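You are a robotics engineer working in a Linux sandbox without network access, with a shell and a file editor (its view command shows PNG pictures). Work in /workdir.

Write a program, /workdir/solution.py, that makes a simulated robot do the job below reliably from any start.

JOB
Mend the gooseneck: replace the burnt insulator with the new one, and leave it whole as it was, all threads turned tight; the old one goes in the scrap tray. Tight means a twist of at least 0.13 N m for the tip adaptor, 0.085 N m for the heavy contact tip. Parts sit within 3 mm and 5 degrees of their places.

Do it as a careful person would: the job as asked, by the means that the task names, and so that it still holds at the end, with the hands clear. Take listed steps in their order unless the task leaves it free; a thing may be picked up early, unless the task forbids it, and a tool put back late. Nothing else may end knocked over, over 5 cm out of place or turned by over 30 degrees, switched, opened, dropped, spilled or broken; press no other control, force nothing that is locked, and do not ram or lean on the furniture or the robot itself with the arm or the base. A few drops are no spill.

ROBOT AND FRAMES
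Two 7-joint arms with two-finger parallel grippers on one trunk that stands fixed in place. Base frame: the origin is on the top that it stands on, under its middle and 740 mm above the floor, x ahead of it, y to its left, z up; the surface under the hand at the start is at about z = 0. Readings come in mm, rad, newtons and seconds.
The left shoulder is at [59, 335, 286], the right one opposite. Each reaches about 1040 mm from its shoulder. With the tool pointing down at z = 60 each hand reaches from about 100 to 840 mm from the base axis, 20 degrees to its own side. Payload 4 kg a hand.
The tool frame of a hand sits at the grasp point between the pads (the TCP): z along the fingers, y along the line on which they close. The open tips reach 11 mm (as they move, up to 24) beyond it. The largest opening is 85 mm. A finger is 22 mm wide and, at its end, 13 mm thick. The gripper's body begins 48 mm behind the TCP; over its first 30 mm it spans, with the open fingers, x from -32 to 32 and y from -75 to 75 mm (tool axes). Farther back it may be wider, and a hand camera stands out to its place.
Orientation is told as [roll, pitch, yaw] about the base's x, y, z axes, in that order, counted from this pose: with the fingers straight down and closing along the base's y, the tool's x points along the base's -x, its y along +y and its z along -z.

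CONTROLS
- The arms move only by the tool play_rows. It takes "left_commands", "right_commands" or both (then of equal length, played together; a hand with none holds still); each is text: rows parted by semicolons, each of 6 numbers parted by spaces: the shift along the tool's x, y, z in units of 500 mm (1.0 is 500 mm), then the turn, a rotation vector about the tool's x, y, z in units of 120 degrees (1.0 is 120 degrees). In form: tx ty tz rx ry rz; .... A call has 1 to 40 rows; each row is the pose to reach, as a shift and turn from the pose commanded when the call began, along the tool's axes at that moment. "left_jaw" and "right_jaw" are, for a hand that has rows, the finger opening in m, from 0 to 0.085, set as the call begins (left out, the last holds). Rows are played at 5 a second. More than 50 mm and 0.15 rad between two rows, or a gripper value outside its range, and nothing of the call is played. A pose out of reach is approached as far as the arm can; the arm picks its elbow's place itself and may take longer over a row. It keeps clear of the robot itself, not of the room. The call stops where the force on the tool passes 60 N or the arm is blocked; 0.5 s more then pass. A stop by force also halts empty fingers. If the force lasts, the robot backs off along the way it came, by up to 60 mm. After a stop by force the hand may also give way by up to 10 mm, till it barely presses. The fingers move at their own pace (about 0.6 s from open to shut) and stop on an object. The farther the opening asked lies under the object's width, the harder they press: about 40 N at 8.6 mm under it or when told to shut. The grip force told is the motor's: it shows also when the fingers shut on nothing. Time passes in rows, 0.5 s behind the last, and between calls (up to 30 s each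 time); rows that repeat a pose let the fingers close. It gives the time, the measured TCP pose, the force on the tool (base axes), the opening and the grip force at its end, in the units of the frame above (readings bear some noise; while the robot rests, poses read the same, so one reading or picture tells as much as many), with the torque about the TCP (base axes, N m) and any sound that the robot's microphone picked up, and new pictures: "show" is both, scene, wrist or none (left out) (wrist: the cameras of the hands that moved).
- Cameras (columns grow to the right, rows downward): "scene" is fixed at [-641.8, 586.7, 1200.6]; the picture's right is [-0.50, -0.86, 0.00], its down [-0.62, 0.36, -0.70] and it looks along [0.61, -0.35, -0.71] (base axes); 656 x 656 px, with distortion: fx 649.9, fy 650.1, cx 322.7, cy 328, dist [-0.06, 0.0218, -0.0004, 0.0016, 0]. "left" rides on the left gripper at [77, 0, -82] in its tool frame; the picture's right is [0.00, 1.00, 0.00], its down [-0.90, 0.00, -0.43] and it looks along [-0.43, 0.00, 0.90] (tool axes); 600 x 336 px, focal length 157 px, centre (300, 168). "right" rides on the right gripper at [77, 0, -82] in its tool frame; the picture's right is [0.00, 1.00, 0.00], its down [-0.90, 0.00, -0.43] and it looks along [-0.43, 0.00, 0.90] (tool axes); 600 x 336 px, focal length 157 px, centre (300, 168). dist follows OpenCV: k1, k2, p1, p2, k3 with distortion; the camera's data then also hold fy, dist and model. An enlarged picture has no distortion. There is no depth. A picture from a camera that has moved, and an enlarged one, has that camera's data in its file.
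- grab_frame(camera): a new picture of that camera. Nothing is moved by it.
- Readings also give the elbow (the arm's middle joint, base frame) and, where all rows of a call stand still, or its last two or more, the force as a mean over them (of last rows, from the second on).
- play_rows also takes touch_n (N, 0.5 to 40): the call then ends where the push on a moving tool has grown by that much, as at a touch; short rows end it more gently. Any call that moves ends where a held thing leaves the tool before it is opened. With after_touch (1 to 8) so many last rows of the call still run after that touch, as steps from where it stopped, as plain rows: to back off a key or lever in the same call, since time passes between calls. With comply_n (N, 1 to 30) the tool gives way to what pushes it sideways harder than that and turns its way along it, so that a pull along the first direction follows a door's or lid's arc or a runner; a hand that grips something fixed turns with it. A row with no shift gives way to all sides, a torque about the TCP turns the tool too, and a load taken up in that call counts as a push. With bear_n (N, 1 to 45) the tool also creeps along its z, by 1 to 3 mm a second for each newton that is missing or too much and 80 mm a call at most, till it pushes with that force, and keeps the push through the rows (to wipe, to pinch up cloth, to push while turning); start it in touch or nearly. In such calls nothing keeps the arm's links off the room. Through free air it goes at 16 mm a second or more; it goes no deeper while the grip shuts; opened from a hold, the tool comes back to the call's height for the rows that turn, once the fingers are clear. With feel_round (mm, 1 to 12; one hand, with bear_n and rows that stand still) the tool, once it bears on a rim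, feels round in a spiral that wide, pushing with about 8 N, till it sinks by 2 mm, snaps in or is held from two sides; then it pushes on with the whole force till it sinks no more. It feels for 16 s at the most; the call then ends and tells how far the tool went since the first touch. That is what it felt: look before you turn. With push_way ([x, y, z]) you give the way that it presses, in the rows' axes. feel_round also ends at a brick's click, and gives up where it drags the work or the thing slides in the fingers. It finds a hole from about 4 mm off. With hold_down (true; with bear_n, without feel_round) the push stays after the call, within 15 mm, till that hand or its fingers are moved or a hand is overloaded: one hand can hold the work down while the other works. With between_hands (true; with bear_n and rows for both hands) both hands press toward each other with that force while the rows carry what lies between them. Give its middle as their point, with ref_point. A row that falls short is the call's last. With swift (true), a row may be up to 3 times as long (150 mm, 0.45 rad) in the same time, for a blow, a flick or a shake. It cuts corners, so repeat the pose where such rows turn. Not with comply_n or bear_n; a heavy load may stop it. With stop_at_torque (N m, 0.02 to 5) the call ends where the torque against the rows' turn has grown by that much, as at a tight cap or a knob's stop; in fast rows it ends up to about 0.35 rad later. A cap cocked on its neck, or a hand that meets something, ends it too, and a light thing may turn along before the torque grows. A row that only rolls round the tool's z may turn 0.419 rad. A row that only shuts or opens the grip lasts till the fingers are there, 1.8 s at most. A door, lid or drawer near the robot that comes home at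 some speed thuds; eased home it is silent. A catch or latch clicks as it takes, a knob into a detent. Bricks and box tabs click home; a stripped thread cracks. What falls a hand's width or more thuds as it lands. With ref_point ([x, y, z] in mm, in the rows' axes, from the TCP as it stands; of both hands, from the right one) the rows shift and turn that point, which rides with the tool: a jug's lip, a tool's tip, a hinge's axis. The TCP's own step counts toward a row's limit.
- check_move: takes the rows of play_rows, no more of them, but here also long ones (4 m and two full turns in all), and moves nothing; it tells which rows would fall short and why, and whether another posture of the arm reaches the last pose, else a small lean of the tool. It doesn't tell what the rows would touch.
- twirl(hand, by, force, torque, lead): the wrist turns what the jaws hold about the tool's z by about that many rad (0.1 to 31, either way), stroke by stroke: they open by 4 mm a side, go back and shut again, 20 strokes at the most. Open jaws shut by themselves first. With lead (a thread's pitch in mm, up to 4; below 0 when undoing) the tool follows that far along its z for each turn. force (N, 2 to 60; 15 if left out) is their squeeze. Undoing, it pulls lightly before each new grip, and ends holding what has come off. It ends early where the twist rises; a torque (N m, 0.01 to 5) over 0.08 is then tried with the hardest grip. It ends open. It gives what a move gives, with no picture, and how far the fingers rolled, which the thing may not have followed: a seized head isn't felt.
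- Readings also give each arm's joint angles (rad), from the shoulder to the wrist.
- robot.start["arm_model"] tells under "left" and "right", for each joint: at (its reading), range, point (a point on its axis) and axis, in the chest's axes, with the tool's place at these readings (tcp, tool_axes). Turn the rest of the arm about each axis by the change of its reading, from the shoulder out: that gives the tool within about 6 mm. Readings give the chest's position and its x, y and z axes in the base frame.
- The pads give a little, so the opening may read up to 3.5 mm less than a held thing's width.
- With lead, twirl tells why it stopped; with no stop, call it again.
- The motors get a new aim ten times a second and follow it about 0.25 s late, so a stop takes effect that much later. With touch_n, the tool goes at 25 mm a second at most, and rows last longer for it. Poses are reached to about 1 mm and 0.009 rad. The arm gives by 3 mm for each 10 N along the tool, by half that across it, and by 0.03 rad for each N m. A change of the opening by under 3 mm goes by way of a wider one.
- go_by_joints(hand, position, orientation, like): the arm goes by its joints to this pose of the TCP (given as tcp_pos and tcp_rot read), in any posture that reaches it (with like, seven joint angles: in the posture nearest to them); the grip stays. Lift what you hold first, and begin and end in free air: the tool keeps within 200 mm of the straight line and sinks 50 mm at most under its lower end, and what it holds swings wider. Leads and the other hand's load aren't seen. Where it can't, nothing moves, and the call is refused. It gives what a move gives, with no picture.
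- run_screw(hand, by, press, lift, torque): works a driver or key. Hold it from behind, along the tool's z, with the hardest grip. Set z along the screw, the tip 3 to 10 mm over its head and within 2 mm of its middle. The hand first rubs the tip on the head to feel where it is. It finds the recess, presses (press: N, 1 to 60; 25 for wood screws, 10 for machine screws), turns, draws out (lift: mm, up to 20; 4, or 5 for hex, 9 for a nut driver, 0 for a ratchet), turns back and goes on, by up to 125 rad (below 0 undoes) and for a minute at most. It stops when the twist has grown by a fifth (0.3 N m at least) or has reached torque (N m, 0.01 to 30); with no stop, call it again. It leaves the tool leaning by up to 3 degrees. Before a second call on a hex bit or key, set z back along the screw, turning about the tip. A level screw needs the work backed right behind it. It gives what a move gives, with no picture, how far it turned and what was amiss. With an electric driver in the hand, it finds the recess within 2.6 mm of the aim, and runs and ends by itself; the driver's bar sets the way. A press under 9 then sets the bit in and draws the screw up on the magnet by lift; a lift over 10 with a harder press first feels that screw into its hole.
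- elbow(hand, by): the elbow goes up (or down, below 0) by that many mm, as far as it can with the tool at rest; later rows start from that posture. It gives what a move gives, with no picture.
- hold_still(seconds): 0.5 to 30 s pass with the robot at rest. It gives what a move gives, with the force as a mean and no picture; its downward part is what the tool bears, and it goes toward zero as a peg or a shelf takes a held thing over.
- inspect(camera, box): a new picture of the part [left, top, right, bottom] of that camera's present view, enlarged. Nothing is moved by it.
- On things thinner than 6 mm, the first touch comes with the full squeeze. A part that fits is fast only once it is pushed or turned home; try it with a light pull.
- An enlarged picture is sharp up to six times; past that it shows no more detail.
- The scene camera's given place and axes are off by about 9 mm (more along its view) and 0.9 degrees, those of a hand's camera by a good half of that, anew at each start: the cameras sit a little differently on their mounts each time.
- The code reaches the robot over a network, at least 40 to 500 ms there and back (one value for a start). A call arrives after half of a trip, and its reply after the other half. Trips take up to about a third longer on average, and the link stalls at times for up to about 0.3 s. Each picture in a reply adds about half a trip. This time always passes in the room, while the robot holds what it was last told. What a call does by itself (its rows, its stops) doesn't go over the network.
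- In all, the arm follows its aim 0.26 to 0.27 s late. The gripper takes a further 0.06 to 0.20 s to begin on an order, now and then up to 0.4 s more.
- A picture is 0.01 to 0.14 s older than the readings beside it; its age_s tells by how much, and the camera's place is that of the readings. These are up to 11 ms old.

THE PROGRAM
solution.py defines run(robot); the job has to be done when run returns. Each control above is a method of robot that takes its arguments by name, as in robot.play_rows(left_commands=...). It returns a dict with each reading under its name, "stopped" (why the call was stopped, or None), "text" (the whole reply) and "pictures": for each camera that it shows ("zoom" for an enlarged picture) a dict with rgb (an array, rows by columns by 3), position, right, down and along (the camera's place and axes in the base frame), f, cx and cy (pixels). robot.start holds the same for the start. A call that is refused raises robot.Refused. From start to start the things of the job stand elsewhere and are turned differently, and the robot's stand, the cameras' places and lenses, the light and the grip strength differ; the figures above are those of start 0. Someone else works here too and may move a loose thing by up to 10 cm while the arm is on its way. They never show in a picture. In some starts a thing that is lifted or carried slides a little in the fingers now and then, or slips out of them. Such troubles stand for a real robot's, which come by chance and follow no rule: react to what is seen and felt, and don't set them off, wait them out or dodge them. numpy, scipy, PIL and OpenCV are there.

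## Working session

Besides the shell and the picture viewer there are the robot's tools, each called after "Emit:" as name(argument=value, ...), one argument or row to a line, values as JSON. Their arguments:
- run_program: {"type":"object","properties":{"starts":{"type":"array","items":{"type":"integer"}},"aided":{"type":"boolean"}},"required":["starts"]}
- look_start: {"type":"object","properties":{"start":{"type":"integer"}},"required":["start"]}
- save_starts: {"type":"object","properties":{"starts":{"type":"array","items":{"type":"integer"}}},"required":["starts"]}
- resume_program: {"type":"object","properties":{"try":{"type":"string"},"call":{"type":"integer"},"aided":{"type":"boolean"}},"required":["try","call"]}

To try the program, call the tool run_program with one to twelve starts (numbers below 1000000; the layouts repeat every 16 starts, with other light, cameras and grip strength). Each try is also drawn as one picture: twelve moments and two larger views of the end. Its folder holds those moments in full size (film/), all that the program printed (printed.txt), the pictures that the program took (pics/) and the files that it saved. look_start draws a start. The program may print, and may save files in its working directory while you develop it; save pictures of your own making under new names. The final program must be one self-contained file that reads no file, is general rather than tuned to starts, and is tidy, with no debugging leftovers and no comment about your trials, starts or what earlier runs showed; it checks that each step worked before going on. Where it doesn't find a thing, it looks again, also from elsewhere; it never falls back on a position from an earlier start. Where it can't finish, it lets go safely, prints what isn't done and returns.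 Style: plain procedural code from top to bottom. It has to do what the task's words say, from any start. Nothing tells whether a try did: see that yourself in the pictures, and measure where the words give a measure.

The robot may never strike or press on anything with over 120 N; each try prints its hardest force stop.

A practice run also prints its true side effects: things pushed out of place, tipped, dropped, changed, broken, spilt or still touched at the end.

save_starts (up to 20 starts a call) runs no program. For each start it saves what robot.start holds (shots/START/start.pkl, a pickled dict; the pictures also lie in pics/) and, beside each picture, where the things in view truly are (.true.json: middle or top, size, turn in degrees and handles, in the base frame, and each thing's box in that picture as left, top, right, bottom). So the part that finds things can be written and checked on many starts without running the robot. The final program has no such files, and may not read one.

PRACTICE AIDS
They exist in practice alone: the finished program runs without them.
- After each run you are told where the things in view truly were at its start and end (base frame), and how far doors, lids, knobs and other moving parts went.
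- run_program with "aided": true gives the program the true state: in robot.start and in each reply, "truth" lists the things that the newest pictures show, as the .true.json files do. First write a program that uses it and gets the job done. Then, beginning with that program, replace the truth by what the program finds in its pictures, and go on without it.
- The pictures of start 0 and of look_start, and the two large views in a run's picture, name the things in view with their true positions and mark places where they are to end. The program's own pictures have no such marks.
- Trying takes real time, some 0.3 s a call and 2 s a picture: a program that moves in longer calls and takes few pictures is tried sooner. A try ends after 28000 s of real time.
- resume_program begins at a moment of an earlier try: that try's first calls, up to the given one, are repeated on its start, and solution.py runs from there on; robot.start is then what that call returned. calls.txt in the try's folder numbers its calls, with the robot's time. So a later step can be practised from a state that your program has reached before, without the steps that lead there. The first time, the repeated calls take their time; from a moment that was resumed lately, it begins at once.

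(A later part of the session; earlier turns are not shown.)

```bash
cd /workdir && sed -n 325,395p src/4_job.py; cat src/1_head.py; tail -14 runs/060_start154/calls.txt | cut -c1-600; cat runs/060_start154/printed.txt
```

```text
                if first_short_row(hand, [goal + hover_height(name) * Z, goal, goal + inward]) is None:
                    return hand, goal, inward
    raise Setback('the %s is not where it seems to be' % name)


def close_on(hand, name, goal, inward, width):
    """Goes down and in to the part and shuts the fingers, which should come to that width."""
    play(hand, [np.r_[S.aim[hand][:3], goal[3:]]])
    free = lower(hand, goal, 0, 4) <= 3
    entry = S.aim[hand]
    if free and inward.any():
        shift(hand, inward, 4, touch_n=3)
        free = np.linalg.norm(entry + inward - S.aim[hand]) < 4
    if not free or abs(set_jaw(hand, 0) - width) > 2:
        play(hand, [entry], 8, jaw=opening(name))
        if not on_neck(S.place[name]):  # it may stand or lie otherwise than it seemed
            del S.place[name]
        raise Setback('the fingers do not get round the %s' % name)


def grab(name, user):
    """Grips the part and lifts it. Gives the hand that has it."""
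    hand, goal, inward = hover(name, user)
    place = S.place[name]
    if is_ring(name) and axis_of(place) @ frame(goal)[:, 2] > 0:
        place = end_for_end(name, place)
    by_ends = abs(axis_of(place) @ frame(goal)[:, 1]) > 0.7
    width = PARTS[name].width if stands(place) else length_of(name) if by_ends else 2 * radius_of(name)
    close_on(hand, name, goal, inward, width)
    if name == 'head' and on_neck(place):
        unscrew(hand)
        place = np.r_[place[:2], tool(hand)[0][2] - PARTS[name].grip, 0, 0]
    position, axes = tool(hand)
    centred = [1, by_ends, 1]  # the pads centre the part between them
    S.load[hand] = SimpleNamespace(name=name, foot=(place[:3] - position) @ axes * centred,
                                   axis=unit(axis_of(place) @ frame(S.aim[hand]) * centred))
    del S.place[name]
    S.followed = []
    out = S.aim[hand] - inward
    lift = PARTS[name].draw if on_neck(place) else 35
    play(hand, rows_along(S.aim[hand], [out, out + 12 * Z], 4) + [out + lift * Z], 12)
    check_load(hand)
    return hand


def check_load(hand):
    if S.read[hand + '_grip_width'] < 8:
        raise Setback('the %s is no longer in the fingers' % lose(hand))


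def upright_pitch(hand):
    """The hand's pitch at which the part in it stands upright; a right angle if there is none."""
    x, y, z = S.load[hand].axis
    return np.pi / 2 if abs(y) > 0.7 else np.arctan2(x, -z)


def holding_pose(hand, point, height, yaw, pitch):
    """The pose that brings the held part's axis, at that height over its foot, to the point."""
    load = S.load[hand]
    offset = frame([0, 0, 0, yaw, pitch]) @ (load.foot + height * load.axis)
    return pose_at(hand, point[:3] - offset, yaw, pitch)


def upright_poses(hand, place, tilt=0.0):
    """Poses that stand the held part on the place, tilted by up to that much to ease the hand's lean."""
    tilt = np.clip(upright_pitch(hand), -tilt, tilt)
    foot = place[:3] + radius_of(S.load[hand].name) * abs(np.sin(tilt)) * UP
    pitch = upright_pitch(hand) - tilt
    return [holding_pose(hand, foot, 0, bearing(hand, place) + roll, pitch) for roll in ROLLS]


"""Mends the gooseneck: swaps its burnt insulator for the new one.

One arm, the worker, takes off the nozzle and the spatter guard, unscrews the "head" (adaptor,
diffuser and contact tip in one piece), stands them on the bench, swaps the insulators and builds
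all up again. The other arm helps with what lies out of the worker's reach.

Lengths are in mm, angles in rad. A pose of a hand is [x, y, z, yaw, pitch] of its TCP.
A place of a part is [x, y, z, heading, lean]: the middle of its foot and the way its axis points.
A site of a large thing is [x, y, yaw].
"""
import re
from itertools import product
from types import SimpleNamespace

import cv2
import numpy as np
from scipy.optimize import least_squares
from scipy.spatial.distance import cdist
from scipy.spatial.transform import Rotation

HANDS = ('left', 'right')
SHOULDER = {'left': np.array([60.0, 330.0, 286.0]), 'right': np.array([60.0, -330.0, 286.0])}
UPPER_ARM, FOREARM, HAND = 421, 314, 309  # from joint to joint, and on to the TCP
OUTWARD = {'left': 1, 'right': -1}
TURN = 2 * np.pi
HEX = TURN / 6
DOWN = np.diag([-1.0, 1.0, -1.0])
UP = np.array([0.0, 0.0, 1.0])
X, Y, Z, YAW, PITCH = np.eye(5)
ROLLS = np.arange(0.35, TURN - 0.3, 0.35)  # yaws that the wrist allows, from the arm's bearing
FINE_ROLLS = np.arange(0.35, TURN - 0.3, 0.175)
PITCHES = (0, -0.3, 0.3, -0.45, 0.45, -0.6, 0.6)
SLANTS = (-0.6, -0.75, 0.75, 0.9, 1.05)  # pitches for reaching in under something

LEAD = 1.25  # of the adaptor's thread
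THREAD = 4.5  # how far the head sinks as it is screwed in
SLIDE = 20  # how far a carried part is allowed for to hang lower than it was gripped
SPACING = 130  # between parts on the bench, so that the hand fits between them
TIGHT = 0.19  # N m on the tip, which passes through both threads
RIM = 2.4  # the width of the nozzle's rim
FLANK = 1.7  # the width of the lying nozzle's flanks, which mirror the bench
SURE = 0.4  # the least likeness at which a part counts as seen on the gooseneck

# Ranges of log(red/green), log(blue/green) and log(brightness), counted from the bench's wood.
COLOURS = {
    'wood': ((-0.06, 0.07), (-0.14, 0.10), (-1.0, 0.6)),
    'plate': ((-0.30, -0.13), (0.26, 0.47), (-2.0, -0.45)),
    'blue': ((-0.80, -0.22), (0.50, 1.20), (-1.3, 0.4)),
    'yellow': ((-0.05, 0.22), (-1.60, -0.25), (-1.3, 0.7)),
    'white': ((-0.22, -0.05), (0.10, 0.36), (-0.4, 1.3)),
    'steel': ((-0.35, -0.02), (0.10, 0.50), (-0.6, 1.5)),
    'red': ((0.22, 1.60), (-0.05, 0.50), (-1.9, 0.6)),
    'green': ((-0.90, -0.20), (-0.25, 0.19), (-1.7, 0.6)),
    'copper': ((0.15, 0.80), (-0.50, 0.08), (-1.5, 0.9)),
    'glint': ((-0.12, 0.80), (-0.50, 0.35), (-1.5, 1.5)),
    'burnt': ((-0.10, 0.35), (-0.45, 0.40), (-2.5, -0.4)),
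}

# shape: stretches (from height, radius, to height, radius, colour) along the axis; bore: radius
# of the opening on top; home: height of the foot on the gooseneck; draw: how far it is lifted to
# come off; grip: height of the TCP over the foot, and width: between the pads there; waist: the
# height at which it is gripped when it lies; sure: the least likeness at which it counts as seen
# on the bench.
PARTS = {
    'nozzle': SimpleNamespace(
        shape=[(0, 14, 62, 14, 'steel'), (62, 14, 80, 11.2, 'steel')],
        bore=8.75, home=125, draw=120, grip=48, width=27.7, waist=42, sure=0.61),
    'guard': SimpleNamespace(
        shape=[(0, 10.3, 14, 10.3, 'green')],
        bore=7.7, home=171, draw=50, grip=26.5, width=20.2, waist=7, sure=0.55),
    'head': SimpleNamespace(
        shape=[(12, 9, 23, 9, 'yellow'), (23, 9.2, 41, 9.2, 'white'),
               (41, 6.5, 58, 6.5, 'copper'), (58, 5.8, 72.5, 3.5, 'copper')],
        bore=0, home=130, draw=35, grip=69.5, width=12.5, waist=31, sure=0.46),
    'burnt insulator': SimpleNamespace(
        shape=[(0, 10.5, 16, 10.5, 'burnt')],
        bore=0, home=125, draw=35, grip=26.5, width=20.7, waist=8, sure=0.55),
    'new insulator': SimpleNamespace(
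        shape=[(0, 10.5, 16, 10.5, 'red')],
        bore=7.5, home=125, draw=35, grip=26.5, width=20.7, waist=8, sure=0.55),
}

# Styles of grasp. depth: how far the hand, once it has come down, goes on along its fingers.
PLAIN = SimpleNamespace(rolls=ROLLS, pitches=[0], offsets=[0], depth=0)
CRAMPED = SimpleNamespace(rolls=FINE_ROLLS, pitches=PITCHES, offsets=[0, -6, 6], depth=0)
SLANTING = SimpleNamespace(rolls=FINE_ROLLS, pitches=SLANTS, offsets=[0, -6, 6], depth=50)

CELL = 5
GRID = np.stack(np.meshgrid(np.arange(-400, 900, CELL), np.arange(-800, 800, CELL),
                            indexing='ij'), -1).astype(float)

S = SimpleNamespace()  # what is known of the robot and the bench; filled by begin()


class Setback(Exception):
    """A try that failed and may be made again."""


def unit(vectors):
    return vectors / (np.linalg.norm(vectors, axis=-1, keepdims=True) + 1e-9)


def toward(angle):
    return np.array([np.cos(angle), np.sin(angle), 0.0])


def apart(points, point):
    """Distance as seen from above."""
    return np.linalg.norm(points[..., :2] - point[:2], axis=-1)


def lattice(*ranges):
    """All combinations of the given values, one to a row."""
    return np.stack(np.meshgrid(*ranges, indexing='ij'), -1).reshape(-1, len(ranges)).astype(float)


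def border(left, right, half_width, z, count=9):
    """Points round a rectangle."""
    return np.vstack([lattice(np.linspace(left, right, count), [-half_width, half_width], [z]),
                      lattice([left, right], np.linspace(-half_width, half_width, count), [z])])


def placed(points, site):
    """Points given in the frame of a thing at that site, in the base frame."""
    return Rotation.from_euler('z', site[2]).apply(points) + [site[0], site[1], 0]


def within(points, site, left, right, half_width):
    """Whether the points lie over that rectangle of a thing."""
    offsets = points[..., :2] - site[:2]
    along, across = offsets @ toward(site[2])[:2], offsets @ toward(site[2] + np.pi / 2)[:2]
    return (left < along) & (along < right) & (np.abs(across) < half_width)


def cell_of(points):
    """Indices into the grid over the bench."""
    cells = np.round((points[:, :2] - GRID[0, 0]) / CELL).astype(int)
    return tuple(np.clip(cells, 0, np.subtract(GRID.shape[:2], 1)).T)


def other(hand):
    return HANDS[hand == 'left']


def call(name, **arguments):
    reply = getattr(S.robot, name)(**arguments)
    S.read.update(reply)
    return reply

290 548.6 s check_move
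291 552.0 s play_rows
292 553.3 s play_rows
293 562.2 s play_rows
294 564.5 s play_rows
295 582.0 s play_rows
296 585.8 s play_rows
297 587.7 s play_rows
298 589.9 s play_rows
299 590.3 s inspect
300 591.7 s play_rows
301 592.1 s check_move
302 595.5 s play_rows
303 597.7 s go_by_joints
The gooseneck is mended.
```

```bash
cd /workdir && for k in 148 149 150 151 152 153 154 155 156 157 158 159; do echo == $k; awk '/> put_on nozzle/{f=1} f' runs/060_start$k/log.txt | awk '/bear_n/{g=1} g' | grep " \. [lr] " | head -4 | sed 's/ e-\?[0-9]* W[0-9]* J[^ ]*//' | cut -c1-260; done
```

```text
== 148
 569.9 #301   . l [ 202.7 -286.8  173. ] [0.   0.   1.46] F [-1.8, 5.5, 14.6] Mz 0.07 w 27.7 {'bear_n': 15} ['heard: snap']
 571.8 #302    . l [ 202.5 -286.2  163.8] [0.   0.   1.46] F [0.5, 0.7, 0.0] Mz 0.02 w 42.7 {'left_jaw': 0.043} 
 573.8 #303    . l [ 201.7 -286.8  235.4] [0.   0.   1.46] F [0.3, -0.4, 0.4] Mz -0.03 w 42.7  
 575.5 #305    . l [ 200.4 -286.9  235. ] [0.   0.   1.46] F [-0.5, -0.1, 0.4] Mz 0.0 w 42.7  
== 149
 572.0 #280   . l [ 203.2 -284.7  172.5] [-0.    0.   -2.37] F [1.3, 0.1, 0.0] Mz 0.03 w 28.0 {'feel_round': 4, 'bear_n': 10} ['the left tool went since the first touch: [0.3, 0.1, -0.8]', 'heard: snap', 'stopped in row 3 (left hand): it sank and bears again, 
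 575.6 #281   . l [ 203.2 -284.6  172.5] [ 0.    0.   -2.37] F [0.6, 3.8, 12.3] Mz -0.02 w 28.0 {'bear_n': 15} 
 577.3 #282    . l [ 203.1 -284.6  172.4] [ 0.    0.   -2.37] F [0.4, 0.4, -0.3] Mz 0.04 w 43.2 {'left_jaw': 0.043} 
 579.4 #283    . l [ 202.3 -285.   234.2] [ 0.    0.   -2.37] F [-0.5, -0.2, -0.5] Mz 0.01 w 43.2  
== 150
 610.1 #394   . l [ 107.  -205.1  171.7] [ 0.   -0.    3.07] F [0.7, -0.6, 0.2] Mz 0.04 w 28.0 {'feel_round': 4, 'bear_n': 10} ['the left tool went since the first touch: [0.4, -0.3, -0.8]', 'heard: snap', 'stopped in row 3 (left hand): it sank and bears again
 613.5 #395   . l [ 107.  -205.1  171.7] [ 0.   -0.    3.07] F [0.7, 4.1, 13.3] Mz 0.02 w 28.0 {'bear_n': 15} 
 615.6 #396    . l [ 107.2 -205.3  162.5] [ 0.   -0.    3.07] F [-0.2, 0.2, -0.2] Mz 0.01 w 43.1 {'left_jaw': 0.043} 
 617.4 #397    . l [ 106.4 -204.1  236. ] [ 0.   -0.    3.07] F [-0.6, 0.5, 0.8] Mz -0.04 w 43.1  
== 151
 516.3 #277   . l [ 203.9 -284.7  172.2] [ 0.01  0.   -3.08] F [-1.1, 2.0, 13.1] Mz 0.01 w 27.4 {'bear_n': 15} ['heard: snap']
 518.0 #278    . l [ 204.  -283.4  160.3] [-0.01  0.   -3.08] F [-0.7, -0.4, 0.2] Mz 0.0 w 42.7 {'left_jaw': 0.043} 
 519.9 #279    . l [ 204.5 -284.3  233.8] [-0.    0.   -3.08] F [0.4, 0.5, -0.5] Mz -0.02 w 42.7  
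 521.2 #281    . l [ 204.4 -284.3  233.4] [-0.01  0.   -3.08] F [-0.9, -0.2, 0.0] Mz 0.0 w 42.7  
== 152
 685.9 #399   . l [ 109.  -205.   173.2] [0.   0.   3.07] F [0.4, 3.0, 14.9] Mz 0.0 w 27.9 {'bear_n': 15} ['heard: snap']
 688.2 #400    . l [ 109.  -204.4  163.9] [-0.01  0.    3.07] F [0.0, 0.4, 0.4] Mz 0.01 w 43.1 {'left_jaw': 0.043} 
 690.1 #401    . l [ 108.9 -205.2  236.1] [-0.01  0.    3.07] F [0.1, -1.0, -0.2] Mz 0.04 w 43.1  
 691.6 #403    . l [ 108.9 -205.2  236. ] [-0.01  0.    3.07] F [-0.5, 0.7, 0.5] Mz -0.01 w 43.1  
== 153
 504.4 #281   . l [ 159.2 -154.8  173.2] [ 0.    0.   -2.76] F [-0.6, 4.5, 13.1] Mz -0.02 w 27.7 {'bear_n': 15} ['heard: snap']
 506.0 #282    . l [ 159.2 -154.7  173.2] [ 0.    0.   -2.76] F [-0.8, -0.8, 0.2] Mz 0.01 w 42.8 {'left_jaw': 0.043} 
 507.9 #283    . l [ 159.5 -154.8  237.8] [ 0.    0.   -2.76] F [0.0, 1.2, -0.2] Mz 0.02 w 42.8  
 509.0 #285    . l [ 159.3 -154.7  237.5] [ 0.    0.   -2.76] F [0.1, 0.8, 0.4] Mz 0.01 w 42.8  
== 154
 582.0 #295   . r [210.3 292.2 183.2] [-0.   -0.   -2.12] F [-8.0, 3.6, 6.5] Mz -0.09 w 28.0 {'feel_round': 4, 'bear_n': 10} ['the right tool went since the first touch: [0.3, 0.3, -0.6]']
 585.8 #296   . r [210.4 292.3 183.1] [-0.   -0.   -2.12] F [-9.3, 3.8, 13.4] Mz 0.05 w 27.5 {'bear_n': 15} 
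 587.7 #297    . r [216.4 287.8 172.1] [ 0.01 -0.01 -2.12] F [-2.9, 0.0, 1.3] Mz -0.03 w 43.5 {'right_jaw': 0.043} 
 589.9 #298    . r [217.1 289.7 243.8] [ 0.01 -0.01 -2.12] F [-1.0, 0.6, 0.8] Mz 0.03 w 43.0  ['heard: pop']
== 155
 562.1 #349   . l [ 201.4 -285.2  172.7] [ 0.   -0.   -3.08] F [-1.5, 7.2, 14.8] Mz -0.04 w 27.3 {'bear_n': 15} ['heard: snap']
 563.9 #350    . l [ 201.4 -285.2  172.7] [ 0.   -0.   -3.08] F [0.5, -0.2, -0.1] Mz -0.02 w 43.7 {'left_jaw': 0.043} 
 565.7 #351    . l [ 200.4 -286.4  235. ] [ 0.   -0.   -3.08] F [-0.2, 0.3, -0.4] Mz 0.01 w 43.7  
 566.7 #353    . l [ 200.5 -286.4  234.7] [ 0.   -0.   -3.08] F [-0.4, 0.4, 0.2] Mz -0.01 w 43.7  
== 156
 504.4 #279   . l [ 158.8 -154.9  173.1] [ 0.  -0.  -3.1] F [-0.8, 5.3, 14.3] Mz 0.06 w 28.0 {'bear_n': 15} ['head pan, tilt: [-0.012, 1.087]', 'heard: snap']
 506.5 #280    . l [ 158.7 -155.7  165.3] [ 0.   -0.   -3.11] F [0.6, 0.1, 0.0] Mz 0.0 w 43.4 {'left_jaw': 0.043} ['head pan, tilt: [-0.012, 1.087]']
 508.3 #281    . l [ 157.8 -155.2  237.1] [ 0.   -0.   -3.11] F [0.1, 0.1, 0.0] Mz 0.01 w 43.4  ['head pan, tilt: [-0.012, 1.087]']
 509.2 #283    . l [ 157.8 -155.1  236.8] [ 0.   -0.   -3.11] F [-0.1, 0.1, -0.1] Mz 0.01 w 43.4  ['head pan, tilt: [-0.012, 1.087]']
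== 157
 580.9 #314   . l [ 202.6 -286.1  170.5] [-0.   -0.01  1.46] F [-0.4, -1.0, 0.7] Mz 0.06 w 27.3 {'feel_round': 4, 'bear_n': 10} ['the left tool went since the first touch: [-0.8, -1.8, -26.9]', 'heard: snap', 'stopped in row 3 (left hand): it sank and bears ag
 584.4 #315   . l [ 202.6 -286.   170.5] [-0.   -0.    1.46] F [0.0, 3.8, 12.8] Mz 0.06 w 27.3 {'bear_n': 15} 
 586.6 #316    . l [ 202.3 -285.3  160.3] [ 0.01 -0.01  1.46] F [0.2, 0.2, -0.1] Mz 0.02 w 43.5 {'left_jaw': 0.043} 
 588.5 #317    . l [ 202.1 -286.   232.2] [ 0.01 -0.01  1.46] F [-0.9, 0.4, 0.2] Mz -0.01 w 43.5  
== 158
 538.3 #331   . l [ 201.9 -285.7  173.3] [ 0.   -0.   -2.38] F [1.5, 2.8, 13.7] Mz -0.01 w 27.6 {'bear_n': 15} ['heard: snap']
 540.1 #332    . l [ 200.5 -284.8  162.4] [-0.   -0.   -2.38] F [-0.5, 0.9, -0.4] Mz 0.0 w 43.1 {'left_jaw': 0.043} 
 541.9 #333    . l [ 201.  -285.1  233.8] [ 0.   -0.   -2.38] F [0.0, -0.3, 0.4] Mz -0.01 w 43.1  
 543.1 #335    . l [ 201.  -285.1  233.8] [-0.   -0.   -2.38] F [-0.2, 0.1, 1.0] Mz -0.02 w 43.1  
== 159
 475.9 #272   . r [ 88.6 104.7 173.6] [-0.   -0.    0.12] F [-1.6, -7.5, 13.8] Mz -0.01 w 27.5 {'bear_n': 15} ['heard: snap']
 478.0 #273    . r [ 88.1 106.5 166.3] [-0.   -0.    0.12] F [0.3, 0.1, -0.1] Mz 0.01 w 42.8 {'right_jaw': 0.043} 
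 479.8 #274    . r [ 87.3 106.5 238.8] [ 0.   -0.    0.12] F [-0.1, 0.2, 0.0] Mz -0.02 w 42.8  
 480.8 #276    . r [ 88.  106.9 238.3] [ 0.   -0.    0.12] F [-0.9, -0.3, -0.7] Mz -0.05 w 42.8  
```

```bash
cd /workdir && grep -h "heard" runs/0[3-6]*/log.txt | grep -o "heard: [a-z ,]*" | sort | uniq -c; for f in runs/*/log.txt; do awk -v f=$f '/> put_on nozzle/{g=1} g && /heard: .*pop/{print f": "$0}' $f | cut -c1-220; done; echo; grep -B6 -A2 "heard: pop" runs/060_start148/log.txt | cut -c1-220; cat dev/hooks.py
```

```text
    124 heard: pop
     87 heard: snap
     53 heard: thud
     13 heard: thud, thud
runs/027_start0/log.txt:  487.7 #253   . r [ 43.4 154.2 281. ] [-0.01 -0.    0.57] F [0.3, 0.4, -1.9] Mz 0.0 w 26.6 e52  ['heard: pop']
runs/060_start154/log.txt:  589.9 #298    . r [217.1 289.7 243.8] [ 0.01 -0.01 -2.12] F [-1.0, 0.6, 0.8] Mz 0.03 w 43.0 e-11 W349 J1.4,0.9,0.2,0.7,-0.1,1.6,-0.2  ['heard: pop']

  74.5 #51    = refine _ nozzle _ [1] 1.0 -> 0.99 mid [ 202.16 -285.56  165.25] [0. 0.] T(-)
  76.5 #53    . l [ 201.3 -285.3  245.8] [-0.    0.   -2.73] F [0.4, 0.6, 0.7] Mz -0.02 w 43.2 e43 W374 J1.5,0.9,0.4,0.7,-0.3,1.6,-1.6  
  77.7 #54     . l [ 202.3 -285.   245.7] [-0.    0.   -2.73] F [-0.9, 0.2, -0.2] Mz 0.0 w 43.2 e40 W368 J1.5,0.9,0.4,0.7,-0.3,1.6,-1.6  
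  82.2 #55     . l [ 202.7 -285.7  172.9] [-0.    0.   -2.73] F [0.0, 0.2, -0.3] Mz 0.01 w 43.2 e46 W380 J1.5,0.9,0.4,0.9,-0.3,1.4,-1.6 {'touch_n': 3} 
  82.2 #55    = lower left [ 202.16 -285.56  173.25    3.56    0.  ] 0 4 -> 0.0
  83.9 #56    . l [ 202.7 -285.2  173.2] [-0.01  0.   -2.73] F [-0.3, 2.5, 0.5] Mz 0.07 w 27.8 e46 W377 J1.5,0.9,0.4,0.9,-0.3,1.4,-1.6 {'left_jaw': 0.0} 
  87.3 #57    . l [ 202.4 -286.2  292.7] [-0.01  0.   -2.73] F [-0.3, -0.5, -1.6] Mz 0.0 w 27.8 e25 W359 J1.4,0.9,0.4,0.6,-0.3,1.7,-1.6  ['heard: pop']
  87.3 #57   > set_down left left
  91.2 #59     . l [ 319.7 -259.8   94.2] [-0.    0.   -2.89] F [0.4, -1.3, -1.9] Mz 0.02 w 27.8 e46 W338 J1.3,1.0,0.4,1.0,-0.3,1.2,-1.2  

# ================= dev hooks
import pickle, traceback, time as _time
np.set_printoptions(precision=2, suppress=True, linewidth=220)
D = SimpleNamespace(f=None, pics=[], truth={}, n=0, depth=0, stage='')
def log(*a):
    if D.f is None: D.f = open('log.txt', 'w')
    print('%6.1f #%d' % (S.read['time_s'], D.n), ' ' * D.depth, *a, file=D.f, flush=True)
TN = {'nozzle': 'push-on nozzle', 'guard': 'spatter guard', 'head': 'heavy contact tip', 'burnt insulator': 'burnt insulator', 'new insulator': 'insulator'}
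def tr(name):
    t = D.truth.get(TN.get(name, name))
    return 'T(%s tilt %s yaw %s @%d)' % (t['centre'], t['tilt'], t['yaw'], t['n']) if t and 'centre' in t else 'T(-)'
_call = call
def call(name, **a):
    r = _call(name, **a); D.n += 1
    if 'pictures' in r and r['pictures']:
        for t in r.get('truth') or []: D.truth[t['name']] = dict(t, n=D.n)
        for k, p in r['pictures'].items():
            if k == 'scene': continue
            q = {x: y for x, y in p.items() if x != 'rgb'}; h = a.get('camera', k)
            q.update(jpg=cv2.imencode('.png', p['rgb'])[1], hand=h, truth=r.get('truth'), n=D.n, stage=D.stage, mount=S.mount[h].copy(), wood=S.wood.get(h), aim=S.aim[h].copy(), place=dict(S.place), load=S.load[h] and vars(S.load[h]), neck=S.neck, tray=S.tray)
            D.pics.append(q)
    if name in ('play_rows', 'go_by_joints', 'elbow'):
        h = a.get('hand') or ('left' if 'left_commands' in a else 'right')
        notes = [l[:140] for l in r['text'].split('\n') if not l.startswith(('time', 'left_', 'right_', 'chest', 'stops so far', 'hardest press')) and 'allow' not in l]
        notes = ['TOUCH' if 'as much as was asked' in l else l for l in notes]
        log('.', h[0], np.array(r[h + '_tcp_pos']), np.array(r[h + '_tcp_rot']), 'F', r[h + '_force'], 'Mz', r[h + '_moment'][2], 'w', r[h + '_grip_width'], 'e%d' % _swivel(h), 'W%d' % (np.array(r[h + '_elbow']) @ S.forward - S.wall) if hasattr(S, 'wall') else '', 'J' + ','.join('%.1f' % q for q in r[h + '_joint angles']), {k: v for k, v in a.items() if 'commands' not in k and k not in ('like', 'push_way', 'position', 'orientation')} or '', notes or '')
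        if 'left the tool' in (r['stopped'] or ''): log('TROUBLE drop')
    if name == 'check_move' and 'every row' not in r['text']: log('. check', r['text'][:200].replace('\n', ' '))
    return r
def _swivel(hand):
    position, axes = tool(hand)
    line = unit(position - 309 * axes[:, 2] - SHOULDER[hand])
    return (np.array(S.read[hand + '_elbow']) - SHOULDER[hand]) @ unit(np.cross(line, UP))
def wrap(fname, after=None):
    f = globals()[fname]
    def g(*a, **k):
        short = [x if isinstance(x, (str, int, float, bool)) else x if isinstance(x, np.ndarray) and x.size < 7 else '[%d]' % len(x) if isinstance(x, list) else '_' for x in a]
        if after is None: log('>', fname, *short); D.stage = fname + ' ' + ' '.join(x for x in short if isinstance(x, str))
        D.depth += 1
        try: r = f(*a, **k)
        except Setback as e:
            if not getattr(e, 'told', 0): log('SETBACK', e); e.told = 1
            raise
        finally: D.depth -= 1
        if after: log('=', fname, *short, '->', after(r, *a))
        return r
    globals()[fname] = g
for n in 'find_the_gooseneck measure_the_gooseneck take_off loosen_adaptor scrap_burnt_insulator put_on screw_in_head back_off clear_hands search align_camera grab set_down release rest unscrew look_for_tray'.split(): wrap(n)
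def _mid(name, p): return point_on(p, length_of(name) / 2 if name != 'head' else 52.5)
wrap('refine', lambda r, v, name, *a: '%.2f mid %s %s %s' % (r[1], _mid(name, r[0]), r[0][3:], tr(name)))
wrap('go', lambda r, *a: r)
wrap('lower', lambda r, *a: '%.1f' % r)
wrap('tighten', lambda r, *a: r)
wrap('calibrate', lambda r, *a: (r, S.mount[a[0][0].hand] * [1, 1, 1, 1e3, 1e3, 1e3]))
wrap('wrist_limit', lambda r, h, *a: np.degrees(r - bearing(h, S.neck)).round())
for n, t in (('find_tray', 'scrap tray'), ('find_gooseneck', 'push-on nozzle'), ('find_leaflet', 'leaflet')): wrap(n, lambda r, *a, t=t: '%s %s' % (r, tr(t)))
_run = run
def run(robot):
    try: _run(robot)
    except SystemExit: pass
    except Exception: print(traceback.format_exc()[-900:]); log(traceback.format_exc())
    finally:
        pickle.dump(D.pics, open('pics.pkl', 'wb')); np.save('bare.npy', S.bare)
_refine = refine
def refine(view, name, *a):
    r = _refine(view, name, *a)
    for q in D.pics[::-1]:
        if np.allclose(q['position'], view.position) and q['f'] == view.f: q.setdefault('fits', []).append((name, r[0], r[1])); break
    return r
```

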